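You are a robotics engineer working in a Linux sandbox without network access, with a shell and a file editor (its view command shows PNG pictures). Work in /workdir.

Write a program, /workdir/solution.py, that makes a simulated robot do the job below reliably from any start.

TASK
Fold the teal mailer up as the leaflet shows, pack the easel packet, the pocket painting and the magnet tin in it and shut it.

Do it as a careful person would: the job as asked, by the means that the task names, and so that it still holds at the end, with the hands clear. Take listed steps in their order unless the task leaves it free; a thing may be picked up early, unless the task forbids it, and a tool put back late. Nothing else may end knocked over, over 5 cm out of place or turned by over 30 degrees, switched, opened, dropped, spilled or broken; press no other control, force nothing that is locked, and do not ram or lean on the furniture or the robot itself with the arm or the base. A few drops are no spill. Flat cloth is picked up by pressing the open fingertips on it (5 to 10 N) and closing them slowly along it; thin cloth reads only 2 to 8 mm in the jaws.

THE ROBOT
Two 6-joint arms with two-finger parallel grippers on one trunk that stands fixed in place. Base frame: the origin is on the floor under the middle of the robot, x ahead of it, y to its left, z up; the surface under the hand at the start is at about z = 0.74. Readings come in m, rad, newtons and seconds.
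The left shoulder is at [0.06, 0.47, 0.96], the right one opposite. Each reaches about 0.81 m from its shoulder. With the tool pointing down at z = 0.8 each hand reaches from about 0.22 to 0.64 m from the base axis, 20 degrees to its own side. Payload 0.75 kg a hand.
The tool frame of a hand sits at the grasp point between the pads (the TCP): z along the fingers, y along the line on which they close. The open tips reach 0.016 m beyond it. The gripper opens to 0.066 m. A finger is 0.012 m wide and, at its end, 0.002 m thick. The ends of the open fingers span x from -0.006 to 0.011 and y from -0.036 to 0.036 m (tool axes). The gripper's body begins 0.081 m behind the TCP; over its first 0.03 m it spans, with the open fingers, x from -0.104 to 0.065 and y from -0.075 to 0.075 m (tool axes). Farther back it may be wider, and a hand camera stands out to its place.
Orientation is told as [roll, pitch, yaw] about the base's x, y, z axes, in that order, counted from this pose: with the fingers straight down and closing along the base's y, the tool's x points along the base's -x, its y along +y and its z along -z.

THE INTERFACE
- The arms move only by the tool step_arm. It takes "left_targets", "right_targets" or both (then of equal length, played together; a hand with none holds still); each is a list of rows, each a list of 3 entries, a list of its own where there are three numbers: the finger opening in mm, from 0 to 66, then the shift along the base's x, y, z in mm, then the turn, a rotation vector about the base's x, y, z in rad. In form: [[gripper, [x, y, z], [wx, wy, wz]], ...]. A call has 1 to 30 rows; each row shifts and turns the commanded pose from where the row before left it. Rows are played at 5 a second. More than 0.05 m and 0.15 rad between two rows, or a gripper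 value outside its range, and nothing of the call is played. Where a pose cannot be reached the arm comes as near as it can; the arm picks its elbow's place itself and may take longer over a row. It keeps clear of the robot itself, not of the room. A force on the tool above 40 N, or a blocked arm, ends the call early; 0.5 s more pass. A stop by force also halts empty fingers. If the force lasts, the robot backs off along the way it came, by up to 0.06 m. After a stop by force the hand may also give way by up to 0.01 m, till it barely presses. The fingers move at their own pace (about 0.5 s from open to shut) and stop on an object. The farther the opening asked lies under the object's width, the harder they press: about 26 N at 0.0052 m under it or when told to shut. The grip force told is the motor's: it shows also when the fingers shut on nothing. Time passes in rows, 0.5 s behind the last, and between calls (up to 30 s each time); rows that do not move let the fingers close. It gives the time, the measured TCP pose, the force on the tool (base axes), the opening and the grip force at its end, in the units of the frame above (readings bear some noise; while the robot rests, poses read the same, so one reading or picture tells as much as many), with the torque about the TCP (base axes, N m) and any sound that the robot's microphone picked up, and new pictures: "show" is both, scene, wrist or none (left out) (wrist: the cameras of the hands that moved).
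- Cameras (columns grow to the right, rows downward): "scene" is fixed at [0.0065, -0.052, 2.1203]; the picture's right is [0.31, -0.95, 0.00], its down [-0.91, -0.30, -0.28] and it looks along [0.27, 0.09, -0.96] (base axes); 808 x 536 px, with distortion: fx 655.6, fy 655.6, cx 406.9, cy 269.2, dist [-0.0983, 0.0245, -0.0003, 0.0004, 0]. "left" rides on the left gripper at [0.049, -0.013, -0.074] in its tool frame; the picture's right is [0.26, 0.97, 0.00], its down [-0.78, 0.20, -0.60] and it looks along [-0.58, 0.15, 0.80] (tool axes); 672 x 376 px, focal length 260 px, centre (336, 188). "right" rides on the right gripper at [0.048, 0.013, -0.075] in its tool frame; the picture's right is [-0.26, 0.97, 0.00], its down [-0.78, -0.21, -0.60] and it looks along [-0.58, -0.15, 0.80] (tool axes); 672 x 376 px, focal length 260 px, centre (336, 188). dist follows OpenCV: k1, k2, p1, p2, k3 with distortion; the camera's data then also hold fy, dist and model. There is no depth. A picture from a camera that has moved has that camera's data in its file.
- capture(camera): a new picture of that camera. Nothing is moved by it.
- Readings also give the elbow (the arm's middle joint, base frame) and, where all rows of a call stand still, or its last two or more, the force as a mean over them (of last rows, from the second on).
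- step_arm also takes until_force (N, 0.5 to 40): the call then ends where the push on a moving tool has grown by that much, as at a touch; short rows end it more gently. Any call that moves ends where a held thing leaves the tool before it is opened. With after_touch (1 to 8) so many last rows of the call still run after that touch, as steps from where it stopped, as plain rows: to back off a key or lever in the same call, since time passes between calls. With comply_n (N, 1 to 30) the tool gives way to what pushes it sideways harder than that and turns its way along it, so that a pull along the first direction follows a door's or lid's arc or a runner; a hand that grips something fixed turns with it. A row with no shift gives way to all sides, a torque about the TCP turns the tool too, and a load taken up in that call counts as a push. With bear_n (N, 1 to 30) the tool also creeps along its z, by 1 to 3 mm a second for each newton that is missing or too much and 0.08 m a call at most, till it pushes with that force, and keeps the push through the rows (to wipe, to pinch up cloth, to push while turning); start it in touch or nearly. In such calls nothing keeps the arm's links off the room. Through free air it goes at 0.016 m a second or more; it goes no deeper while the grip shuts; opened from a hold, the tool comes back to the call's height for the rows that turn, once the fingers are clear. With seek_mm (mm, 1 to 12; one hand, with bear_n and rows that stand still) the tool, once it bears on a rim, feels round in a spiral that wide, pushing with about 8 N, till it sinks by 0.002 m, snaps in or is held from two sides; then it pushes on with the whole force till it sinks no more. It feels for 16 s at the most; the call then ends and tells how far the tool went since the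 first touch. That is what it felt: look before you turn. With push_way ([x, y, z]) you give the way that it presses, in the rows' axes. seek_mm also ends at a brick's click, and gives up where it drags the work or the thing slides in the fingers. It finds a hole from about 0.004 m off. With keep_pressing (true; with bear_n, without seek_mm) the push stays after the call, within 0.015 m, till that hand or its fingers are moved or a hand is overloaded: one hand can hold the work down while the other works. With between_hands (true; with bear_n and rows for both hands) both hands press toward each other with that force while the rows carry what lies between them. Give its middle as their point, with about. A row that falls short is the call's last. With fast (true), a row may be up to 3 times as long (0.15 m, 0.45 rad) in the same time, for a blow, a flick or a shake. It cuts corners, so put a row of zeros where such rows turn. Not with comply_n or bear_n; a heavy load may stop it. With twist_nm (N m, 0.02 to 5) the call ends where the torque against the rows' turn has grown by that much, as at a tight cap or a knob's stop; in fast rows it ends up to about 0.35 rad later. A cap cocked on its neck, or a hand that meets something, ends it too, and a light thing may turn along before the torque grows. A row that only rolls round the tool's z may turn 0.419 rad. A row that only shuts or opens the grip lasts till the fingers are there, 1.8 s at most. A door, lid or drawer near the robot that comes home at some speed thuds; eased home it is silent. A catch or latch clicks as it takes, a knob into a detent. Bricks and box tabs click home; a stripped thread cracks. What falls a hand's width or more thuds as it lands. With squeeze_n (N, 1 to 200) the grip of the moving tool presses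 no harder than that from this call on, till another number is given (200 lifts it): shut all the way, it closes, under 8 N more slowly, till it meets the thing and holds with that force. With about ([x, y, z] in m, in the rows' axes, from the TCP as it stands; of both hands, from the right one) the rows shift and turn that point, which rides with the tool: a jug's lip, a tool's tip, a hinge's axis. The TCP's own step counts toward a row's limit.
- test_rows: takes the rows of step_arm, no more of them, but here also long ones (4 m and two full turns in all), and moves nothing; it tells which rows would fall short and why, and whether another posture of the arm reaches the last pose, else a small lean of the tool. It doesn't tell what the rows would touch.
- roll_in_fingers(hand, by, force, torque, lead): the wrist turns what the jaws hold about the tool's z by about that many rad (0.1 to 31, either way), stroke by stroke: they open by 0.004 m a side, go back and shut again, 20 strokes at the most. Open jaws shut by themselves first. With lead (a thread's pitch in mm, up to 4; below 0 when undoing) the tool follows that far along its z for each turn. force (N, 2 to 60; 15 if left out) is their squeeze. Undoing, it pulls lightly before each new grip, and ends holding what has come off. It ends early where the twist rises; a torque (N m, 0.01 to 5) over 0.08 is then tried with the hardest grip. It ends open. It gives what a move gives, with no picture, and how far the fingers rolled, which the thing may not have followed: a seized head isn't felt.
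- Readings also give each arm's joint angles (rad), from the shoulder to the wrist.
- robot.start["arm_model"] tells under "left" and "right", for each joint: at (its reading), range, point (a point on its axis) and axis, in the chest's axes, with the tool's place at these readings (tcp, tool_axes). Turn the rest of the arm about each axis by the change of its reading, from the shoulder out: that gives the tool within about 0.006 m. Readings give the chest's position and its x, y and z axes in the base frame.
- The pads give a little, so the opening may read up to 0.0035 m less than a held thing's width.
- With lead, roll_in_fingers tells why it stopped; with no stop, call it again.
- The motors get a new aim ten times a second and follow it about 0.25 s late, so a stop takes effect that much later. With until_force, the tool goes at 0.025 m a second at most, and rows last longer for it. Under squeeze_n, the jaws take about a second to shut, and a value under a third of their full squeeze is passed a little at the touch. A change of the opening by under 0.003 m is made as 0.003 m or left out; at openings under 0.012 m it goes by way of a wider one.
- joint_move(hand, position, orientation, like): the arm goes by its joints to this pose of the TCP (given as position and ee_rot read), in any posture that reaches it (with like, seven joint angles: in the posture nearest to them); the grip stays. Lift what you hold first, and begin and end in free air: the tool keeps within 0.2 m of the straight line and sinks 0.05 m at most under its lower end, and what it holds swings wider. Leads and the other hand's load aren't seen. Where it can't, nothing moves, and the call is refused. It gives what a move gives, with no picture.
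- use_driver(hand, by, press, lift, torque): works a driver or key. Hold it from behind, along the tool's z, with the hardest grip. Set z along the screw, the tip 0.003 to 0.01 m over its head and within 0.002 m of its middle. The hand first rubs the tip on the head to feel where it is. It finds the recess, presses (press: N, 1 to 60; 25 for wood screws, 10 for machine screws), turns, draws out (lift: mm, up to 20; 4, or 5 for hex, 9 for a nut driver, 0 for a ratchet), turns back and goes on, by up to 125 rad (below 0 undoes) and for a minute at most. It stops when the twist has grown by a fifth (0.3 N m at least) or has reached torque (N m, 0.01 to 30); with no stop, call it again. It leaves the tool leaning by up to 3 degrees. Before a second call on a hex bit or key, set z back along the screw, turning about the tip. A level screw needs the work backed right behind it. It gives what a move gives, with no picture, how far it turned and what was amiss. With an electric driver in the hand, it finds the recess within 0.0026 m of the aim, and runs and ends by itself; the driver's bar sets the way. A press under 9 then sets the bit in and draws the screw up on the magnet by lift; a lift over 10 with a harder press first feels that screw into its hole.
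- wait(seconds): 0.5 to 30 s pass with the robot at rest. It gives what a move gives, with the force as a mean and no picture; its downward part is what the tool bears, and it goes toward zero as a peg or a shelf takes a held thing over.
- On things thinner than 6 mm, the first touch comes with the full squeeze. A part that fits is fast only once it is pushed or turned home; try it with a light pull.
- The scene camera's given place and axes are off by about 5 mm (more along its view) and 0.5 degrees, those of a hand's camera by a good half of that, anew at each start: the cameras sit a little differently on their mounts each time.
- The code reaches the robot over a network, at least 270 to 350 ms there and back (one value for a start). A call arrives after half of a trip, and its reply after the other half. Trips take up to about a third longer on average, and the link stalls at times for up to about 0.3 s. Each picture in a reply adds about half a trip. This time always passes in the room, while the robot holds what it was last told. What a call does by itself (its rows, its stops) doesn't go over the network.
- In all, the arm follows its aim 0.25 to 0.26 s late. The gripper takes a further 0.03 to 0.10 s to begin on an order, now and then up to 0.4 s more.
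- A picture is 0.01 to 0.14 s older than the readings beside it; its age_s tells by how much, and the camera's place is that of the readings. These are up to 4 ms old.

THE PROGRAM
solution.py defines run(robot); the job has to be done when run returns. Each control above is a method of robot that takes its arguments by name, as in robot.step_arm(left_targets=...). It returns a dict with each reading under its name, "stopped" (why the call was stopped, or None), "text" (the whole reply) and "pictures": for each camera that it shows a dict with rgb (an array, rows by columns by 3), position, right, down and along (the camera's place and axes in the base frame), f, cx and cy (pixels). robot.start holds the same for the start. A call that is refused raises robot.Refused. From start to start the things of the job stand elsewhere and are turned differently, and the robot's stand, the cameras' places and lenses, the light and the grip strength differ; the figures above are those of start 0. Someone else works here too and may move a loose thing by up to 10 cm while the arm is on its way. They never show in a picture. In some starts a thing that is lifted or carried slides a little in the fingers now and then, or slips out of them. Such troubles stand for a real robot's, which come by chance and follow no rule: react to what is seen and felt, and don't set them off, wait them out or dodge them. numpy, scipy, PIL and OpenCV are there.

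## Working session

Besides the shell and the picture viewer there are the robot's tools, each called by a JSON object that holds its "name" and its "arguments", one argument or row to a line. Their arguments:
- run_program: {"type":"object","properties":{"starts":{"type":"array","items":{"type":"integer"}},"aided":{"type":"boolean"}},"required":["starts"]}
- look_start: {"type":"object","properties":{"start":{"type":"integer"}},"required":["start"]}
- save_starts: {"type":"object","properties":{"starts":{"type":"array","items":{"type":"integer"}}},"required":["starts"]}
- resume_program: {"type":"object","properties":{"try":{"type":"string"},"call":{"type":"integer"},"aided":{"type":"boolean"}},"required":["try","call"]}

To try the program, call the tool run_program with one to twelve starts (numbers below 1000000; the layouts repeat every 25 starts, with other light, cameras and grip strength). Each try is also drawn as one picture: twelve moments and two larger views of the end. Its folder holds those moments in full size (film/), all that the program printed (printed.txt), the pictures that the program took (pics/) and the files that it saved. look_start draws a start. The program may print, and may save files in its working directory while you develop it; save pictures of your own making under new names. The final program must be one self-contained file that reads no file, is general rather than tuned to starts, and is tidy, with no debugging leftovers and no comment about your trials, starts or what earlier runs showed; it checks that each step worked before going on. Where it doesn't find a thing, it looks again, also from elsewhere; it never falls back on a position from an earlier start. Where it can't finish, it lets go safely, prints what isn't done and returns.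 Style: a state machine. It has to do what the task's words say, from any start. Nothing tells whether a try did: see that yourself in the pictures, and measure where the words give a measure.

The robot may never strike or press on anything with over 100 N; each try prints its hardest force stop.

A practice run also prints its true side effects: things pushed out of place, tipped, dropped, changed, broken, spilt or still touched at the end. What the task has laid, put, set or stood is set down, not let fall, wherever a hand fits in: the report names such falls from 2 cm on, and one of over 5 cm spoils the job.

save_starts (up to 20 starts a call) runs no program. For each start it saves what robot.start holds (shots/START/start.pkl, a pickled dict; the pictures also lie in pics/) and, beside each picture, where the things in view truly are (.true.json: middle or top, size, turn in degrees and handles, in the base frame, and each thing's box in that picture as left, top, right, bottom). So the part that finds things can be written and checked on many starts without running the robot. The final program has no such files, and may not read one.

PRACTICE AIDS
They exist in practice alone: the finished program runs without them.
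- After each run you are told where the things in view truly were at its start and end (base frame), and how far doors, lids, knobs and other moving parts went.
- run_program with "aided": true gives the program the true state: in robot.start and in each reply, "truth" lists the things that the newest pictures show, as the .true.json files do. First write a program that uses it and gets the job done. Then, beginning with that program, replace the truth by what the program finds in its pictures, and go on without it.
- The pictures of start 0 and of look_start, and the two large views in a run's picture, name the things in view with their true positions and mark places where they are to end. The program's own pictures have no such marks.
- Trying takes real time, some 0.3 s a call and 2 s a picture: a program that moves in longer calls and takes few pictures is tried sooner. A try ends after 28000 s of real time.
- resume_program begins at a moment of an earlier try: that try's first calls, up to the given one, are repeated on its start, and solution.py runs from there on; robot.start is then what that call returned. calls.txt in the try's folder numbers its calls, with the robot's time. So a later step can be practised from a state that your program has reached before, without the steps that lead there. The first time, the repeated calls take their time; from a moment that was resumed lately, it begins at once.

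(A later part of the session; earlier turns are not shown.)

View /workdir/v/a.png

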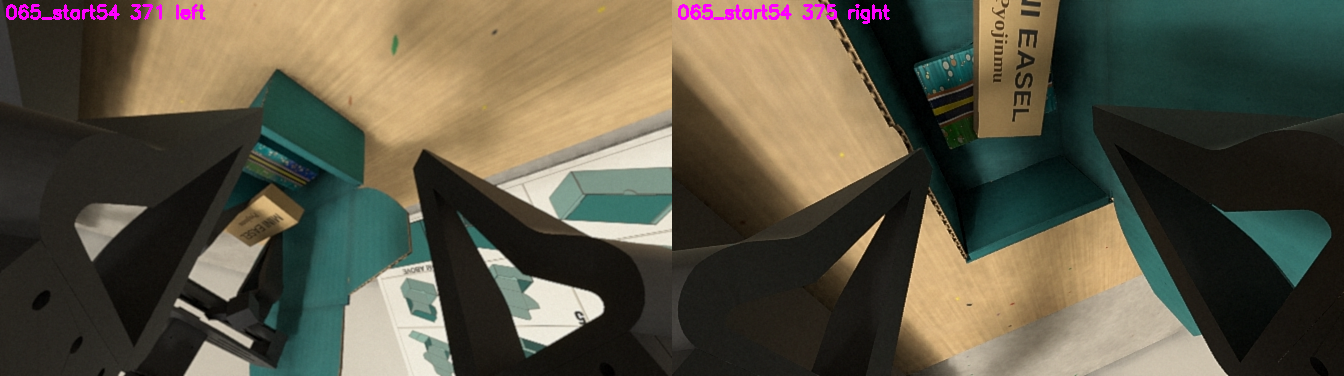

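```bash
cd /workdir; wc -l src/*; cat src/g_job.py
```

```text
  302 src/a_core.py
   68 src/b_mailer.py
  347 src/c_vision.py
  130 src/c_wares.py
  227 src/d_hand.py
  244 src/e_steps.py
  101 src/f_lid.py
  144 src/f_pack.py
  358 src/g_job.py
 1921 total


# --------------------------------------------------------------------- job

PARK = Way((330, -300, 960), tool(45, 5), OPEN, TCP)
OVERVIEW = Way((-60, -175, 200), tool(55, 15), OPEN)
SURVEY = [((300, -150, 900), tool(-10, 15)), ((370, -140, 850), tool(20, 45)), ((320, -220, 855), tool(75, 0, -10)),
          ((420, -90, 870), tool(95, 25, 15)), ((480, -230, 915), tool(125, 20)), ((400, -130, 885), tool(175, 25, -10))]
LOOKOUTS = [(280, -300, 975, 0), (430, -300, 975, 0), (350, -430, 940, -30), (500, -380, 940, 0), (400, -260, 950, 40),
            (330, -300, 950, 170), (260, -200, 950, 60)]
FAR, NEAR = frame(origin=(405, 0, BOARD_Z)), frame(origin=(360, -10, BOARD_Z))
TRIES = 4


class Job:
    """The states of the job. Each does what is still missing of its step, or raises Trouble."""

    def __init__(self, robot):
        self.rig, self.mailer = Rig(robot), Mailer()
        self.left, self.right = (Hand(self.rig, self.mailer, side) for side in (LEFT, RIGHT))
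        self.board, self.places, self.packed, self.troubles = None, {}, 0, 0

    # ---- helpers

    def hand_for(self, pose):
        return self.left if (inverse(self.mailer.pose) @ pose)[1, 3] > 0 else self.right

    def nearer_hand(self):
        return self.left if self.mailer.pose[1, 3] > 0 else self.right

    def middle(self):
        """The place between the arms to which the blank can go while it is flat."""
        return frame(origin=(min(self.board[0, 3] - 58, 345), 0, BOARD_Z))

    def others(self, thing):
        return np.concatenate([np.zeros((0, 2))] + [outline_of(other, self.places[other.name])
                                                    for other in THINGS[self.packed:] if other is not thing])

    def bring(self, goal, hand, within=14.0):
        """Slide the mailer to a pose, by a back ear or by a finished side wall."""
        for _ in range(2):
            if offset(goal, self.mailer.pose) < within:
                return
            self.rig.move({-hand.side: [placed(moved(READY, (0, -70, 0)), -hand.side, goal)]})
            if self.mailer.locked:
                hold_wall(hand, TO_SIDE, 0)
                hand.drag(TO_SIDE[-1]._replace(gap=0), goal)
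                leave_wall(hand, TO_SIDE)
            else:
                slide_by_ear(hand, goal)
                hand.withdraw()
        check(offset(goal, self.mailer.pose) < within + 12, "the mailer did not slide to its place")

    def space(self):
        """Where things are not in the way of the mailer and of the fingers at work on it."""
        poses, outline, shapes = [self.mailer.pose, NEAR], box((-75, 85), (-180, 180)), []
        if "back" not in self.mailer.locked:
            poses, outline = [self.mailer.pose, FAR, NEAR], BLANK[BLANK[:, 0] < 110]
            shapes += [(pose, box((-35, 35), (-278, 278))) for pose in (FAR, NEAR)]
        if self.right.angle("back") < 15:
            poses, outline = [self.mailer.pose, self.middle(), FAR, NEAR], BLANK
            shapes += [(pose, box((60, 110), (-185, 185))) for pose in poses[:2]]
        shapes += [(a + (b - a) * part, outline) for a, b in zip(poses, poses[1:]) for part in np.linspace(0, 1, 20)]
        return Space(self.rig.arms.values(), shapes)

    def find_things(self):
        """Look over the board from one place after another till all things that are still to pack are seen well."""
        things = THINGS[self.packed:]
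        self.places, best = {}, {thing.name: thing.sure for thing in things}
        for x, y, z, yaw in np.roll(LOOKOUTS, -self.troubles, axis=0):
            sought = [thing for thing in things if best[thing.name] < thing.sure + 0.04]
            if not sought:
                break
            ways = {}
            for hand in (self.left, self.right):
                place, straight = hand.local(frame(origin=(x, 0.6 * self.board[1, 3] - hand.side * y, z)))
                ways[hand.side] = [placed(way, hand.side, self.mailer.pose) for way in hand.via(Way(place, tool(yaw + straight), OPEN))]
            self.rig.move(ways, 45, "wrist")
            for hand in (self.left, self.right):
                for thing in sought:
                    score, pose = find_thing(thing, hand.view(), frame(origin=(460, 280 * hand.side, BOARD_Z + THICK)), 290)
                    if score > best[thing.name]:
                        best[thing.name], self.places[thing.name] = score, pose
        check(len(self.places) == len(things), "not all things are to be seen")

    # ---- states

    def survey(self):
        """find the flat mailer"""
        sightings, pose = [], None
        for side in NAME:
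            way = placed(PARK, side)
            self.rig.jump(side, frame(way.turn, way.place))
        for hand in (self.left, self.right):
            for place, turn in SURVEY:
                shift = np.zeros(3) if pose is None else (pose[:3, 3] - [335, 0, BOARD_Z]) * 0.4
                self.rig.move({hand.side: [placed(Way(place, turn, OPEN, TCP), hand.side, frame(origin=shift))]}, 45, "wrist")
                guess = search_blank(hand.view())
                fit = None if guess is None else fit_blank(hand.view(), guess)
                if fit:
                    pose = guess
                    sightings.append((hand.view(), *fit))
            self.rig.move({hand.side: [placed(PARK, hand.side)]}, 45)
            check(sum(view.arm is hand.arm for view, _, _ in sightings) >= 4, "the flat mailer is not to be seen")
        pose, miss = calibrate(sightings, pose)
        check(miss < 12, "the views of the flat mailer do not agree")
        self.mailer.pose, self.board = pose, pose @ frame(origin=(80, 0, 0))

    def clear_space(self):
        """make room for the work"""
        for _ in range(len(THINGS) + 2):
            self.find_things()
            space = self.space()
            blocking = [thing for thing in THINGS[self.packed:] if space.distance(outline_of(thing, self.places[thing.name])) < 8]
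            if not blocking:
                return
            thing = max(blocking, key=lambda thing: abs(self.places[thing.name][1, 3]))
            pose = self.places[thing.name]
            hand, others = self.hand_for(pose), self.others(thing)
            set_aside(hand, thing, pose, free_spot(thing, pose, hand.side, space, self.board, others), others)
        raise Trouble("things are still in the way")

    def stand_back_ear(self, hand):
        if hand.angle("back_ear") > 85:
            return
        holder = hand.other
        holder.look(READY)
        hold_in_line(holder)
        if hand.angle("back_ear") < 9:
            lift_back_ear(hand)
        if holder.angle("back_ear") > 30:
            holder.rise(75)
            holder.hold(-12, -50, tool(90, 35), 50, 16)
        hand.look(BY_EAR)
        for last in (155, 163, 168):
            if hand.angle("back_ear") < 87:
                fold_back_ear(hand, last)
        holder.withdraw()
        check(hand.angle("back_ear") > 80, "a back ear does not stand")

    def fold_back_ears(self):
        """fold the back ears"""
        first = max((self.nearer_hand(), self.nearer_hand().other), key=lambda hand: hand.angle("back_ear") > 30)
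        self.stand_back_ear(first)
        self.bring(self.middle(), first, 18)
        self.stand_back_ear(first.other)

    def raise_back_wall(self):
        """raise the back wall"""
        for _ in range(3):
            if self.right.angle("back") < 40:
                flat = self.right.angle("back") < 15
                self.bring(self.middle() if flat else NEAR, self.right, 40)
                self.left.look(READY)
                self.left.hold(-31 if flat else -41, -55, tool(-90, 20), 0, 16)
                raise_back(self.right)
                self.left.withdraw()
        check(self.right.angle("back") > 33, "the back wall does not stay up")

    def raise_front_wall(self):
        """raise the front wall"""
        self.bring(FAR, self.right)
        if self.right.angle("front") < 33:
            self.left.look(READY)
            self.left.hold(6, -29, tool(-90, 15), OPEN, 24)
            for _ in range(2):
                if self.right.angle("front") < 7:
                    lift_front(self.right)
            check(self.right.angle("front") > 6, "the front wall did not lift")
            raise_front(self.right)
            self.left.let_up()
        self.left.hold(34, -30, tool(-90, 15), 16, 16)
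        for last in (148, 154):
            if self.right.angle("front") < 81:
                crease_front(self.right, last)
        self.left.withdraw()
        check(self.right.angle("front") > 74, "the front wall does not stand")

    def fold_front_ears(self):
        """fold the front ears"""
        self.bring(FAR, self.right, 25)
        for hand in (self.left, self.right):
            if hand.angle("front_ear") < 87:
                hand.other.hold(-4, -25, tool(-90, 14), 60, 18)
                hand.look(READY, front=(hand.angle("front"), 4))
                for last in (168, 173):
                    if hand.angle("front_ear") < 87:
                        fold_front_ear(hand, last)
                hand.other.withdraw()
                check(hand.angle("front_ear") > 84, "a front ear does not stay in")

    def raise_right_wall(self):
        """raise the right side wall"""
        self.bring(NEAR, self.left)
        if self.right.angle("outer") < 26:
            self.left.hold(-4, -25, tool(-90, 14), 60, 18)
            self.start_side(self.right)
            self.left.withdraw()

    def start_side(self, hand):
        if hand.angle("inner") < 8:
            lift_side(hand)
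        if hand.angle("outer") < 26:
            raise_side(hand)

    def finish_side(self, hand):
        self.rig.clicks = 0
        roll_side(hand)
        set_tabs(hand)
        press_ridge(hand)

    def lock_right_wall(self):
        """roll the right side wall in"""
        self.bring(NEAR, self.left, 20)
        grip = hold_back(self.left)
        try:
            self.right.look(READY, back=(self.right.angle("back"), 4))
            right_front(self.right)
            if self.right.angle("back_ear") < 87:
                right_back_ear(self.right)
            self.finish_side(self.right)
        except Trouble:
            self.right.back_off()
            lower_back(self.left, grip)
            raise

    def lock_left_wall(self):
        """raise the left side wall and roll it in"""
        held = self.left.arm.gap_aimed == 0
        if not held:
            self.bring(NEAR, self.right, 25)
        hold_wall(self.right, TO_SIDE)
        if held:
            self.left.unpinch()
        self.left.look(BESIDE, back=(86, 4), back_ear=(self.left.angle("back_ear"), 8))
        if self.left.angle("back_ear") < 87:
            right_back_ear(self.left)
        self.start_side(self.left)
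        self.finish_side(self.left)
        self.mailer.lock(["front", "back"])
        self.left.go(BESIDE)
        leave_wall(self.right, TO_SIDE)

    def pack_things(self):
        """pack the magnet tin, the pocket painting and the easel packet"""
        self.bring(NEAR, self.right, 25)
        if self.troubles and self.packed < len(THINGS):
            self.right.go(*self.right.via(Way((-50, -190, 120), tool(-90, 0, -17), OPEN)), Way((-35, -60, 110)))
            if lies_inside(self.right, THINGS[self.packed], CARD + THICK * self.packed):
                self.packed += 1
        self.clear_space()
        for thing in THINGS[self.packed:]:
            pose = self.places[thing.name]
            hand = self.hand_for(pose)
            hand.other.go(*hand.other.via(BESIDE))
            pack(hand, thing, pose, CARD + THICK * self.packed, self.others(thing))
            self.packed += 1
            hand.look(BESIDE)

    def fold_lid_parts(self):
        """fold the lid's wings and tuck flap"""
        self.bring(NEAR, self.right, 30)
        for hand in (self.left, self.right):
            flap = hand is self.right and hand.angle("flap") < 40
            if flap or hand.angle("wing") < 82:
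                hand.go(BESIDE, FLANK)
                hold_wall(hand.other, TO_FRONT, 10)
                if flap:
                    fold_flap(hand)
                for last in (155, 163):
                    if hand.angle("wing") < 82:
                        fold_wing(hand, last)
                leave_wall(hand.other, TO_FRONT)
                hand.go(BESIDE)
                check(hand.angle("wing") > 78, "a wing does not stay in")

    def shut_lid(self):
        """shut the lid"""
        if self.right.angle("lid") < 70:
            if self.right.angle("lid") > 25:
                reopen_lid(self.right)
            self.bring(NEAR, self.right, 35)
            tuck_flap(self.right)
        press_lid(self.right)
        check(self.right.angle("lid") > 85, "the lid does not stay shut")
        self.look_over(["flap"])
        check(self.right.angle("flap") > 76, "the tuck flap is not inside")

    # ---- after trouble

    def let_go(self):
        """Set down what the hands carry, let go of the card and draw the hands clear of it."""
        for hand in sorted((self.left, self.right), key=lambda hand: -hand.arm.load[2]):
            try:
                hand.back_off()
            except Trouble as trouble:
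                print(f"The {hand.arm.name} hand could not draw back: {trouble}.")

    def look_over(self, creases):
        self.rig.move({hand.side: [placed(way, hand.side, self.mailer.pose) for way in hand.via(OVERVIEW)]
                       for hand in (self.left, self.right)}, show="wrist")
        self.mailer.update([self.left.view(), self.right.view()],
                           {crease: (self.mailer.angles[crease], 25) for crease in creases if crease not in self.mailer.locked})

    def recover(self, creases):
        """See anew how everything lies."""
        if self.mailer.pose is not None:
            self.let_go()
            self.look_over(creases)
            if "back" not in self.mailer.locked:
                self.clear_space()


def both(*parts):
    return [f"{side} {part}" for part in parts for side in NAME.values()]


# Each state, with the creases that it moves.
STATES = [
    (Job.survey, []),
    (Job.clear_space, []),
    (Job.fold_back_ears, both("back ear")),
    (Job.raise_back_wall, ["back", *both("back ear")]),
    (Job.raise_front_wall, ["front", *both("front ear")]),
    (Job.fold_front_ears, ["front", *both("front ear")]),
    (Job.clear_space, []),
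    (Job.raise_right_wall, ["right outer", "right inner"]),
    (Job.lock_right_wall, ["back", "front", "right outer", "right top", "right inner", *both("back ear")]),
    (Job.lock_left_wall, ["left outer", "left top", "left inner", "left back ear"]),
    (Job.pack_things, ["lid"]),
    (Job.fold_lid_parts, ["lid", *both("wing")]),
    (Job.shut_lid, ["lid"]),
]


def work(job, state=0):
    """Go through the states; one that meets trouble is entered again after a fresh look."""
    while state < len(STATES):
        step, creases = STATES[state]
        try:
            if job.troubles:
                job.recover(creases)
            step(job)
            state, job.troubles = state + 1, 0
        except Trouble as trouble:
            print(f"Trouble in the step '{step.__doc__}': {trouble}.")
            job.troubles += 1
            if job.troubles == TRIES:
                break
    return [step.__doc__ for step, _ in STATES[state:]]


def run(robot):
    job = Job(robot)
    undone = work(job)
    if undone and job.mailer.pose is not None:
        job.let_go()
    print("Not done: " + "; ".join(undone) + "." if undone else "The mailer is folded, packed and shut.")
```

```bash
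cd /workdir; cat src/f_pack.py src/c_wares.py
```

```text
# ----------------------------------------------------------------- packing

def outline_of(thing, pose):
    """Points round a thing, seen from above."""
    turns = np.arange(0, 360, 15)
    ring = np.c_[cos(turns), sin(turns), 0 * turns]
    ring = ring if thing is TIN else ring / abs(ring).max(1, keepdims=True)
    return carry(pose, ring * [thing.length / 2, thing.width / 2, 0])[:, :2]


def box(x, y):
    return np.array([(x[0], y[0]), (x[1], y[0]), (x[1], y[1]), (x[0], y[1])], float)


class Space:
    """Where things may lie: within easy reach of the arms, and outside of some shapes, each given with its pose."""

    CELL, CORNER, REACH = 2.0, np.array([0.0, -800.0]), 590

    def __init__(self, arms, shapes):
        free = np.zeros((800, 450), np.uint8)
        for arm in arms:
            cv2.circle(free, self.cells(arm.points[1, :2]).tolist(), int(self.REACH / self.CELL), 1, -1)
        for pose, shape in shapes:
            cv2.fillPoly(free, [self.cells(carry(pose, np.insert(shape, 2, 0, axis=1))[:, :2])], 0)
        self.distances = cv2.distanceTransform(free, cv2.DIST_L2, 5) * self.CELL

    def cells(self, points):
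        return np.clip((points - self.CORNER) / self.CELL, 0, [449, 799]).astype(np.int32)

    def distance(self, points):
        columns, rows = self.cells(points).T
        return self.distances[rows, columns].min()


def free_spot(thing, pose, side, space, board, others):
    """The nearest pose on one side of the board at which a thing is out of the way."""
    def margin(spot):
        outline = outline_of(thing, spot)
        on_board = BOARD_SIZE / 2 - abs(carry(inverse(board), np.insert(outline, 2, 0, axis=1))[:, :2])
        apart = np.linalg.norm(outline[:, None] - others, axis=2).min(initial=99)
        return min(space.distance(outline) - 22, on_board.min() - 3, apart - 35, 0)

    yaws = [yaw_of(pose)] + [90 * whole(yaw_of(pose) / 90) for whole in (np.floor, np.ceil) if thing is not TIN]
    spots = [frame(rz(yaw), (x, side * y, pose[2, 3])) for yaw in yaws for x in range(280, 571, 10) for y in range(200, 521, 10)]
    return max(spots, key=lambda spot: 50 * margin(spot) - offset(pose, spot))


def grasp_for(hand, thing, pose, leans, others, goal=None):
    """The best way to take a thing by its width, with one of some leans of the tool, and to bring it to a goal."""
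    def merit(way):
        base = placed(way, hand.side, hand.mailer.pose)
        tips = base.place[:2] + np.outer([-38, 38], base.turn[:2, 1])
        apart = np.linalg.norm(tips[:, None] - others, axis=2).min(initial=20)
        swing = np.linalg.norm(spin_of(way.turn @ hand.turn().T))
        ends = [way, moved(way, 70 * UP), Way(way.place + goal_place - place, rz(goal_yaw - yaw) @ way.turn)]
        margin = min(*[hand.ease(end) / 0.25 for end in ends], *[(hand.room(end) - 3) / 15 for end in ends], (apart - 3) / 15, 1.0)
        return margin - 0.03 * swing - 3 * way.turn[2, 2] - 3 * abs(way.turn[2, 1])

    (place, yaw), (goal_place, goal_yaw) = hand.local(pose), hand.local(pose if goal is None else goal)
    way = max((Way(place - (THICK - 3) * UP, rz(yaw + turn) @ tool(0, *lean), OPEN)
               for turn in range(0, 360, 24 if thing is TIN else 180) for lean in leans), key=merit)
    check(hand.ease(way) > 0, f"the {thing.name} is out of reach")
    return way


def pick(hand, thing, pose, *choices):
    """Take a thing up; gives its top's pose in the tool's frame."""
    for reach in (110, 50, 50, 50):
        hand.go(*hand.via(moved(grasp_for(hand, thing, pose, *choices), 70 * UP)), show="wrist")
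        score, seen = find_thing(thing, hand.view(), frame(origin=pose[:3, 3]), reach)
        check(score > thing.sure, f"the {thing.name} is not where it was seen")
        seen = frame(pose[:3, :3], seen[:3, 3]) if thing is TIN else seen
        change, pose = offset(pose, seen), seen
        if change < 15:
            break
    way = grasp_for(hand, thing, pose, *choices)
    hand.go(*hand.via(moved(way, 40 * UP)), moved(way, 25 * UP), show="wrist")
    score, seen = find_thing(thing, hand.view(), frame(origin=pose[:3, 3]), 20)
    check(score > thing.sure - 0.1 and np.linalg.norm((seen - pose)[:3, 3]) < 6, f"the {thing.name} has moved")
    hand.go(moved(way, 10 * UP), way, speed=8)
    check(hand.where()[2] < way.place[2] + 8, f"the fingers did not get down beside the {thing.name}")
    hand.go(way._replace(gap=0), *[Way(None)] * 4, squeeze_n=14)
    held = inverse(hand.arm.true_pose()) @ pose
    held[1, 3] = 0
    hand.go(moved(way, 26 * UP)._replace(gap=0), speed=10, show="wrist")
    return in_hand(hand, thing, held)


def find_sunk(thing, view, plane, reach, depths):
    """Like find_thing, for a thing that may have sunk below the plane by one of some depths."""
    found = {depth: find_thing(thing, view, plane @ frame(origin=-depth * UP), reach) for depth in depths}
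    return found[max(depths, key=lambda depth: found[depth][0] - 0.04 * (depth > 0))]


def in_hand(hand, thing, held):
    """Check that a thing is still in the jaws, and see where."""
    check(abs(hand.arm.gap - thing.width + 1) < 5, f"the {thing.name} is not in the jaws")
    score, seen = find_sunk(thing, hand.view(), hand.arm.true_pose() @ held, 30, (0, 6, 11))
    return inverse(hand.arm.true_pose()) @ seen if score > thing.sure - 0.05 else held


def set_down(hand, thing, held, place, turn):
    """Lower a held thing till the middle of its underside is at a place, and let go."""
    way = Way(place, turn, 0, carry(held, -THICK * UP) * [1, -hand.side, 1])
    height = hand.where(way.at)[2] - place[2]
    hand.go(moved(way, height * UP), moved(way, 12 * UP), moved(way, 5 * UP), moved(way, -UP), speed=14)
    hand.go(Way(None, gap=min(OPEN, thing.width + 13)), squeeze_n=200)
    hand.go(Way(hand.where() + max(height, 45) * UP), speed=14)


def set_aside(hand, thing, pose, goal, others):
    held = pick(hand, thing, pose, [(out, back) for out in (0, -9, 9) for back in (0, -20, 20, -33, 33)], others, goal)
    (_, yaw), (place, goal_yaw) = hand.local(hand.arm.true_pose() @ held), hand.local(goal)
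    set_down(hand, thing, held, place - THICK * UP, rz(0 if thing is TIN else goal_yaw - yaw) @ hand.turn())
    hand.rise(140)


def pack(hand, thing, pose, level, others):
    """Lay a thing in the middle of the mailer, on top of what is there up to a level."""
    crosswise = thing.length > 85
    yaw, lean = (-90, -17) if crosswise else (180, -13)
    turn = tool(yaw, 0, lean)
    held = pick(hand, thing, pose, [(0, 0 if crosswise else 13)], others)
    x, y, z = hand.where()
    hand.go(Way((x, min(y, -300), z)), Way((min(x, 0), min(y, -300), z)))
    hand.go(*hand.via(Way((-25, -255, z), tool(yaw - 15 * np.sign(yaw), 0, lean))))
    hand.other.look(BESIDE)
    hand.go(Way((-25, -175, 106)), Way((-25, -25, 106), turn), Way((0, 0, 92)), show="wrist")
    held = in_hand(hand, thing, held)
    hand.other.look(BESIDE)
    set_down(hand, thing, held, np.array([5, 0, level + (5.5 if crosswise else 0)]), turn)
    check(lies_inside(hand, thing, level), f"the {thing.name} does not lie in the mailer")


def lies_inside(hand, thing, level):
    """Look into the mailer for a thing that lies on a level, and draw the hand aside."""
    hand.go(Way((-15, 0, 105), gap=OPEN), show="wrist")
    score, _ = find_sunk(thing, hand.view(), hand.mailer.pose @ frame(origin=(0, 0, level + THICK)), 60, np.arange(0, level, THICK))
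    hand.go(Way((-35, -60, 110)), Way((-50, -190, 120)))
    hand.go(*hand.via(BESIDE))
    return score > thing.sure - 0.05


# ------------------------------------------------------- finding the things

THICK = 16.0
Thing = namedtuple("Thing", "name length width sure trait points pattern")


def gaudiness(rgb):
    """Thin light lines, green and blue."""
    red, green, blue = np.moveaxis(rgb, -1, 0)
    ground = cv2.morphologyEx(red.copy(), cv2.MORPH_OPEN, np.ones((9, 9), np.uint8))
    pairs = ((red, ground), (green, np.maximum(red, blue)), (blue, np.maximum(red, green)))
    return np.dstack([np.maximum(a - b, 0) / (a + 30) for a, b in pairs])


def pinkness(rgb):
    """Pink, or the white of a glare on it."""
    red, green, blue = rgb[..., :1], rgb[..., 1:2], rgb[..., 2:]
    pink = np.minimum(red - green - 15, 3 * (blue - green) + 25) / (red + 30) * 4
    glare = np.minimum((np.minimum(red, blue) - 185) / 30, (np.minimum(red, blue) - green + 8) / 12)
    return np.clip(np.maximum(pink, glare), 0, 1)


def inkiness(rgb):
    """Dark print on the colour of wood, and that colour."""
    ground = cv2.morphologyEx(np.ascontiguousarray(rgb), cv2.MORPH_CLOSE, np.ones((11, 11), np.uint8))
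    wood = is_wood(ground).astype(np.float32)
    return np.dstack([np.log((ground[..., 0] + 30) / (rgb[..., 0] + 30)) * wood, 0.6 * wood])


def soft(image):
    return np.atleast_3d(cv2.GaussianBlur(image, (0, 0), 1.4))


def describe(name, length, width, sure, trait, ground, marks, margin=-1.0):
    """A thing by the look of its top: marks are (left, right, bottom, top, colour, stencil) on a ground colour."""
    face = np.full((240, 240, 3), ground, np.float32)
    for left, right, bottom, top, ink, stencil in marks:
        patch = face[int(120 - 2 * top):int(120 - 2 * bottom), int(120 + 2 * left):int(120 + 2 * right)]
        patch += (ink - patch) * cv2.resize(stencil, patch.shape[1::-1], interpolation=cv2.INTER_AREA)[..., None]
    x, y = np.meshgrid(*[np.arange(-size / 2 - margin, size / 2 + margin + 0.1) for size in (length, width)])
    pattern = soft(trait(sample(cv2.GaussianBlur(face, (0, 0), 1.6), np.dstack([119.5 + 2 * x, 119.5 - 2 * y]))))
    return Thing(name, length, width, sure, trait, np.dstack([x, y, 0 * x]), pattern)


def lettering(text):
    ink = cv2.putText(np.zeros((160, 900), np.uint8), text, (20, 110), cv2.FONT_HERSHEY_SIMPLEX, 4, 1, 16)
    x, y, width, height = cv2.boundingRect(ink)
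    return ink[y:y + height, x:x + width].astype(np.float32)


SOLID = np.ones((1, 1), np.float32)
DISC = cv2.circle(np.zeros((201, 201), np.float32), (100, 100), 100, 1, -1)
TIN = describe("magnet tin", 54, 54, 0.75, pinkness, (150, 150, 150), [(-24, 24, -24, 24, (240, 100, 160), DISC)], 5)
PAINTING = describe("pocket painting", 76, 51, 0.62, gaudiness, (40, 110, 110), [
    (-1, 38, 9, 25.5, (50, 120, 40), SOLID), (-38, -1, -25.5, -9, (35, 65, 130), SOLID), (-38, 38, -9.5, 9.5, (150, 115, 100), SOLID),
    (-38, 38, -7, 7, (30, 33, 42), SOLID), (-38, 38, -2, 2, (170, 155, 40), SOLID)], 5)
EASEL = describe("easel packet", 100, 40, 0.75, inkiness, (205, 170, 115), [
    *[(left, left + width, -0.5, 10, (70, 55, 35), lettering(letter)) for letter, left, width in zip(
        "MINIEASEL", (-41, -29, -25, -14, -6.5, 2, 13, 23, 33), (10.5, 2, 9.5, 2.5, 8, 10.5, 9, 8.5, 8))],
    (-19.5, 19.5, -14.5, -6.5, (70, 55, 35), lettering("Pyojinmu"))])
THINGS = [TIN, PAINTING, EASEL]

FINGER = np.array([(x, y, z) for z, xs, ys in ((17, (-3, 9), (-1, 3)), (-29, (-20, 19), (3, 21)), (-50, (-28, 29), (5, 27)))
                   for x in xs for y in ys], float)


def unhidden(view):
    """The view's picture with a fourth channel that is 1 where the hand's fingers leave it free."""
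    free = np.ones(view.rgb.shape[:2], np.float32)
    for flip in (1, -1):
        corners = view.pixels(carry(inverse(view.pose()) @ view.arm.true_pose(view.q), (FINGER + [0, view.gap / 2, 0]) * [1, flip, 1]))
        cv2.fillConvexPoly(free, cv2.convexHull(corners.astype(np.int32)), 0)
    return np.dstack([view.smooth(), free])


def agreement(product, seen, known, share):
    """A correlation from sums of products and squares, lessened by a wrong contrast or if only a share is in sight."""
    return product / np.sqrt((0.9 * seen + 0.1 * known) * (0.1 * seen + 0.9 * known) + 1e-6) * np.interp(share, [0.25, 0.4, 0.7], [0, 0.8, 1])


def traits_at(thing, view, image, points):
    """The thing's trait on a 1 mm grid of points in the camera's frame, and which of them are in sight."""
    seen = sample(image, view.pixels(points))
    return soft(thing.trait(seen[..., :3])), soft(seen[..., 3])[..., 0] > 0.97


def likeness(thing, view, image, pose):
    """How well the picture fits the thing's top at a pose in the camera's frame."""
    values, free = traits_at(thing, view, image, carry(pose, thing.points))
    if free.mean() < 0.3:
        return 0.0
    a, b = (values[free] - values[free].mean(0) for values in (values, thing.pattern))
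    return agreement((a * b).sum(), (a * a).sum(), (b * b).sum(), free.mean())


def find_thing(thing, view, plane, reach):
    """The likeness and the pose of the thing's top where it fits best, within reach of a plane's origin."""
    image, plane_seen, cells = unhidden(view), inverse(view.pose()) @ plane, int(reach / 2) + 28
    x, y = np.meshgrid(*[np.arange(-2 * cells, 2 * cells + 1.0)] * 2)
    values, free = traits_at(thing, view, image, carry(plane_seen, np.dstack([x, y, 0 * x])))
    free = free[::2, ::2].astype(np.float32)
    values = values[::2, ::2] * free[..., None]
    squares, trials = (values ** 2).sum(2), []

    def total(layer, kernel):
        return cv2.matchTemplate(np.ascontiguousarray(layer), np.ascontiguousarray(kernel), cv2.TM_CCORR)

    x, y = np.meshgrid(*[np.arange(-56.0, 57, 2)] * 2)
    for yaw in range(0, 360, 360 if thing is TIN else 6):
        spots = (np.dstack([x, y, 0 * x]) @ rz(yaw) - thing.points[0, 0])[..., :2]
        shape = (sample(np.ones(thing.pattern.shape[:2], np.float32), spots) > 0.99).astype(np.float32)
        pattern = np.atleast_3d(sample(thing.pattern - thing.pattern.mean((0, 1)), spots)) * shape[..., None]
        count = total(free, shape) + 1e-3
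        a = np.array([total(layer, shape) for layer in np.moveaxis(values, 2, 0)])
        b = np.array([total(free, layer) for layer in np.moveaxis(pattern, 2, 0)])
        spread_a = np.maximum(total(squares, shape) - (a * a).sum(0) / count, 0)
        spread_b = np.maximum(total(free, (pattern ** 2).sum(2)) - (b * b).sum(0) / count, 1)
        product = total(values, pattern) - (a * b).sum(0) / count
        _, best, _, place = cv2.minMaxLoc(agreement(product, spread_a, spread_b, count / shape.sum()))
        trials.append((best, [*(2.0 * (np.array(place) - cells + 28)), yaw]))

    def misfit(trial):
        return -likeness(thing, view, image, plane_seen @ frame(rz(trial[2]), [*trial[:2], 0]))

    fit = min((minimize(misfit, trial, method="Nelder-Mead",
                        options={"initial_simplex": trial + 1.5 * np.eye(4, 3, -1), "xatol": 0.1, "fatol": 0.01})
               for _, trial in sorted(trials)[-3:]), key=lambda result: result.fun)
    return -fit.fun, plane @ frame(rz(fit.x[2]), [*fit.x[:2], 0])
```

```bash
cd /workdir; cat src/d_hand.py; cat t21.py; cat off.py
```

```text
# ------------------------------------------------------------------- hands

MIRROR = np.diag([1.0, -1.0, 1.0])
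TCP = (0.0, 0.0, 0.0)
UP = np.array([0.0, 0.0, 1.0])
READY = Way((-65, -155, 135), tool(50, 18, 0), OPEN)
BESIDE = Way((-45, -180, 140), tool(62, 18, -10), OPEN)
BODY = np.concatenate([np.stack(np.meshgrid(*[np.linspace(a, b, (b - a) // 14 + 2) for a, b in box]), -1).reshape(-1, 3) for box in (
    ((-15, 15), (-48, 48), (-30, -10)), ((-28, 28), (-58, 58), (-72, -30)), ((-28, 28), (-75, 75), (-98, -72)),
    ((-115, -60), (-24, 24), (-138, -92)), ((40, 65), (-31, 31), (-95, -70)))])


def placed(way, side, pose=np.eye(4)):
    """A way that is written for the right hand in some frame, for either hand in the base frame."""
    mirror = MIRROR if side == LEFT else np.eye(3)
    turn = pose[:3, :3] @ mirror
    return Way(None if way.place is None else turn @ way.place + pose[:3, 3],
               None if way.turn is None else turn @ way.turn @ mirror, way.gap, mirror @ way.at, turn @ way.force)


def moved(way, shift):
    return way._replace(place=np.add(way.place, shift))


def offset(pose, other):
    """How far two poses lie apart, in mm; a degree counts as 2.5 mm."""
    return np.linalg.norm(nudge_of(inverse(pose) @ other) * np.repeat([1, 2.5], 3))


def span(first, last, step=9.0):
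    return np.linspace(first, last, int(abs(last - first) / step) + 2)


class Mailer:
    """What is known of the mailer: its pose, its crease angles and which of them can no longer move."""

    def __init__(self):
        self.pose = None
        self.angles = dict.fromkeys(CREASES, 0.0)
        self.locked = set()

    def lock(self, creases):
        self.locked.update(creases)
        self.angles.update(dict.fromkeys(creases, 89.7))

    def update(self, views, guesses):
        """Fit the state to views and tell how far the mailer has moved; guesses hold (angle, doubt) for some creases."""
        def misfit(state):
            return np.mean([sight.misfit(stacked(*state)) for sight in sights])

        sights, before = [Sight(view) for view in views], self.pose
        expected = {**self.angles, **{crease: angle for crease, (angle, _) in guesses.items()}}
        doubts = {"pose": 4.0, **dict.fromkeys(CREASES, 2.0), **dict.fromkeys(self.locked, 0.01),
                  **{crease: doubt for crease, (_, doubt) in guesses.items()}}
        state = track(sights, before, expected, doubts)
        if misfit(state) > 0.22:
            doubts.update(dict.fromkeys(guesses, 30.0))
            trials = [track(sights, pose, angles, doubts) for angles in (expected, self.angles)
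                      for pose in (before, search_mailer(sights, before, angles))]
            state = max(trials + [state], key=lambda trial: sum(sight.score(stacked(*trial)) for sight in sights))
            check(misfit(state) < (0.5 if offset(before, state[0]) < 8 else 0.35), "the mailer does not look as expected")
        self.pose, self.angles = state
        return offset(before, self.pose)


class Hand:
    """One hand at work on the mailer. All ways are written for the right hand; the left one mirrors them."""

    def __init__(self, rig, mailer, side):
        self.rig, self.mailer, self.side, self.arm = rig, mailer, side, rig.arms[side]

    @property
    def other(self):
        return Hand(self.rig, self.mailer, -self.side)

    def part(self, name):
        return name if name in PANELS else f"{NAME[self.side]} {name.replace('_', ' ')}"

    def angle(self, name):
        return self.mailer.angles[self.part(name)]

    def on(self, name, point, **changed):
        """Where a point of the flat blank lies on its panel, with some crease angles changed."""
        angles = {**self.mailer.angles, **{self.part(key): angle for key, angle in changed.items()}}
        flip = np.array([1, -self.side, 1])
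        return carry(panel_poses(np.eye(4), angles)[self.part(name)], flip * point) * flip

    def where(self, at=TIP):
        flip = np.array([1, -self.side, 1])
        return carry(inverse(self.mailer.pose) @ self.arm.true_pose(), flip * at) * flip

    def turn(self, q=None):
        flip = np.diag([1, -self.side, 1])
        return flip @ (inverse(self.mailer.pose) @ self.arm.true_pose(q))[:3, :3] @ flip

    def squeeze(self, *ways):
        """Shut the jaws along ways; card that gives way in them must not count as lost."""
        try:
            self.go(*ways, speed=1.5)
        except Slip:
            self.go(ways[-1])

    def local(self, pose):
        """The place and the yaw of a pose in the base frame, as the right hand would see them in the mailer's frame."""
        pose = inverse(self.mailer.pose) @ pose
        return pose[:3, 3] * [1, -self.side, 1], -self.side * yaw_of(pose)

    def go(self, *ways, **options):
        self.rig.move({self.side: [placed(way, self.side, self.mailer.pose) for way in ways]}, **options)

    def posture(self, way):
        way = placed(way, self.side, self.mailer.pose)
        return self.arm.posture(frame(way.turn, way.place - way.turn @ way.at))

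    def via(self, way):
        """Ways that lead to a way through the middle of the wrist's range where the tool has far to turn."""
        q = self.posture(way)
        if q is None or abs(q[5] - self.arm.q[5]) < 2.0:
            return [way]
        return [Way((self.where(way.at) + way.place) / 2, self.turn((q + self.arm.q) / 2), way.gap, way.at), way]

    def ease(self, way):
        """How far the arm keeps from its limits at a way, in rad; below zero where it cannot get there."""
        q = self.posture(way)
        return -1.0 if q is None else min(q[2] - 0.45, q[4] - 0.25, 3.0 - abs(q[5]))

    def room(self, way):
        """How far the hand's body keeps from the mailer at a way."""
        way = placed(way, self.side)
        return min(panel_distance(carry(inverse(pose), (BODY - way.at) @ way.turn.T + way.place), PANELS[name])
                   for name, pose in panel_poses(np.eye(4), self.mailer.angles).items())

    def pause(self, seconds):
        self.rig.call("wait", seconds=seconds)

    def view(self):
        """What the hand's camera sees. An arm that is far off its aim there, in free air, is first set right."""
        aimed = self.arm.true_pose(self.arm.aimed)
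        if offset(aimed, self.arm.true_pose()) > 11 and not self.arm.load.any():
            self.rig.jump(self.side, aimed)
        if self.arm.name not in self.rig.reply["pictures"]:
            self.go(Way(None, force=self.arm.load), show="wrist")
        return View(self.rig.reply["pictures"][self.arm.name], self.arm)

    def look(self, *ways, **guesses):
        """Go along ways and update the mailer's state from there; guesses hold (angle, doubt) for creases that moved."""
        self.go(*ways, show="wrist")
        shift = self.mailer.update([self.view()], {self.part(name): guess for name, guess in guesses.items()})
        check(shift < 35, "the mailer has moved")

    def hold(self, x, y, turn, gap, force=15.0):
        """Press the card onto the board with both fingertips."""
        way = Way((x, y, CARD), turn, gap)
        self.go(*self.via(moved(way, max(20, self.where()[2] - 30) * UP)), moved(way, 20 * UP))
        self.go(way, way._replace(force=-force / 2 * UP), way._replace(force=-force * UP), speed=8)
        check(self.where()[2] < 12, "the fingers did not get down to the card")

    def let_up(self):
        """End a hold. The fingers close in before they rise, since they would lift the mailer by a wall."""
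        self.go(Way(None))
        self.go(Way(self.where() + 6 * UP), Way(None, gap=20), Way(None), speed=3)

    def drag(self, way, goal):
        """Slide the mailer, which the jaws grip at a way, to a pose."""
        try:
            self.rig.move({self.side: [placed(way, self.side, goal)]}, speed=8)
        finally:
            grip = placed(way, self.side)
            pose = self.arm.true_pose() @ inverse(frame(grip.turn, grip.place - grip.turn @ grip.at))
            self.mailer.pose = frame(rz(yaw_of(pose)), (*pose[:2, 3], BOARD_Z))

    def rise(self, height=110.0):
        x, y, z = self.where()
        self.go(Way((x, y, max(z, height))), speed=20)

    def unpinch(self, gap=30.0):
        self.go(Way(None))
        self.go(Way(None, gap=gap))
        self.go(Way(self.where() - 50 * self.turn()[:, 2]), speed=15)

    def back_off(self):
        """Leave whatever the hand is at: a carried thing is lowered first, and the fingers go out along their length."""
        carrying = self.arm.gap_aimed == 0 and self.arm.gap > 25
        if carrying:
            with suppress(Trouble):
                self.go(Way((*self.where()[:2], 3)), speed=5, until_force=10)
        gap = min(OPEN, self.arm.gap + 25) if self.arm.gap > self.arm.gap_aimed + 0.7 else None
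        self.go(Way(None))
        self.go(Way(None, gap=gap), squeeze_n=200)
        if abs(self.where()[1]) < 140 or self.where()[2] < 85:
            self.go(Way(self.where() - 60 * self.turn()[:, 2]), speed=15)
        self.rise(125)

    def withdraw(self):
        if self.arm.load.any():
            self.let_up()
        self.rise()
        self.look(READY)

    def lift_edge(self, name, edge, turn, last, push=9.0, step=2.5):
        """Raise a flat panel a little by pressing one fingertip against its edge, while the other hand leans against that."""
        def braced(ways, shares, speed):
            bracing = [Way(None, force=hold - 0.6 * share * thrust) for share in shares]
            self.rig.move({side: [placed(way, self.side, self.mailer.pose) for way in course]
                           for side, course in ((self.side, ways), (-self.side, bracing))}, speed)

        edge, axis = np.array([*edge, 1.0]), np.array([*PANELS[name if name in PANELS else "right " + name.replace("_", " ")].axis, 0])
        inward, corner, hold = np.cross(axis, UP), (3, -15, 16), self.other.arm.load
        way = Way(self.on(name, edge, **{name: 0}), turn, 30, corner)
        to_hold = MIRROR @ self.other.where() - way.place
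        thrust = push * (inward + 0.55 * axis * (to_hold @ axis) / (to_hold @ inward))
        self.go(moved(way, 30 * UP - 8 * inward), moved(way, 15 * UP - 8 * inward))
        self.go(moved(way, -8 * inward), moved(way, -8 * inward)._replace(force=-3 * UP), speed=6)
        check(self.where(corner)[2] < 8, "the finger did not get down to the board")
        shares = (0.2, 0.6, 1.0)
        braced([way._replace(force=share * thrust - 3 * UP) for share in shares] + [way._replace(force=thrust)], shares, 3)
        shift = inward * np.clip((self.where(corner) - way.place) @ inward, -3, 3)
        arc = []
        for angle in span(0, last, step):
            tilt = spin(axis * np.radians(np.interp(angle, [10, last], [0, last - 30])))
            arc.append(Way(self.on(name, edge, **{name: angle}) + shift, tilt @ turn, 30, corner,
                           spin(axis * np.radians(angle)) @ thrust))
        self.go(*arc, speed=2.4 * step)
        self.pause(1.5)
        braced([Way(arc[-1].place - 22 * inward, turn, 30, corner)], (0.6, 0.3, 0.0), 8)
exec(open('/workdir/off.py').read())
import inspect
src=open('src/c_vision.py').read(); s=src[src.index('def fit_blank'):src.index('FINGER_EDGES =')]
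s=s.replace('''        if len(found) < 80:
            return None''','''        if len(found) < 80:
            print('few',reach,len(found),end=' '); return None''').replace('''    if np.mean(abs(fit.fun) < 0.6) < 0.75:''','''    print('n',len(found),'in',round(np.mean(abs(fit.fun) < 0.6),2),round(np.mean(abs(fit.fun) < 1),2),end=' ')
    if np.mean(abs(fit.fun) < 0.6) < 0.75:''')
exec(s)
for run in sys.argv[1:]:
  for e in log(run)[:16]:
    for v in views_of(e):
        g=search_blank(v); print(e['n'],v.arm.name,None if g is None else (g[:2,3].round(),round(yaw_of(g))),end=' ')
        if g is not None: fit_blank(v,g)
        im=v.smooth(); w=is_wood(im); t=is_teal(im); print('wood',np.median(im[w],0).round(),'teal',np.median(im[t],0).round())
import pickle,time,glob,sys
exec(''.join(open(f).read() for f in sorted(glob.glob('/workdir/src/*.py'))))
np.set_printoptions(suppress=True,linewidth=200,precision=2)
def start(s): return pickle.load(open(f'/workdir/shots/{s%25}/start.pkl','rb'))
def log(n): 
    f=glob.glob(f'/workdir/runs/{n}/log.pkl') or glob.glob(f'/workdir/runs/{n}*/log.pkl'); assert len(f)==1,f
    L=pickle.load(open(f[0],'rb'))
    for e in L:
        for p in e['reply']['pictures'].values():
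            if p['rgb'].ndim<3: p['rgb']=cv2.imdecode(p['rgb'],1)
    return L
TN={'front wall':'front','back wall':'back','tuck flap':'flap'}
def tname(n):
    n=n[12:]; return TN.get(n,n.replace(' wall top',' top').replace(' wall','').replace('lid wing','wing'))
def arms_of(e):
    st=pickle.loads(e['state']); A={}
    for k,d in st['arms'].items(): A[k]=Arm.__new__(Arm); A[k].__dict__.update(d)
    return A,st['job']
def views_of(e):
    A,_=arms_of(e); return [View(e['reply']['pictures'][a.name],a) for a in A.values() if a.name in e['reply'].get('pictures',{})]
def truths(L,ang=None):
    """per call (pose, angles) from truth, carried forward"""
    ang=dict(ang or {c:arms_of(L[0])[1]['angles'][c] for c in CREASES}); pose=None; out={}
    for e in L:
        for t in e['reply'].get('truth',[]):
            if t['name']=='teal mailer': pose=frame(rz(t['yaw']+90),[*(np.array(t['centre'][:2])*1000),BOARD_Z])
            if 'now' in t: ang[tname(t['name'])]=t['now']
        out[e['n']]=(pose,dict(ang))
    return out
def overlay(view,pose,angles,txt=''):
    s=Sight(view); im=view.rgb.copy(); i,p,a,o=s.edges(stacked(pose,angles),3)
    for px,f in zip(s.pixels(p),np.isfinite(o)): cv2.circle(im,tuple((px*16).astype(int)),20,(255,255,0) if f else (255,0,0),-1,cv2.LINE_AA,4)
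    cv2.putText(im,txt,(5,18),0,.6,(255,0,255),2); return im
def sheet(ims,f='/workdir/v/a.png',n=2):
    ims=list(ims); n=min(n,len(ims)); ims+=[ims[0]*0]*(-len(ims)%n)
    cv2.imwrite(f,np.vstack([np.hstack(ims[i:i+n]) for i in range(0,len(ims),n)])[...,::-1])
```

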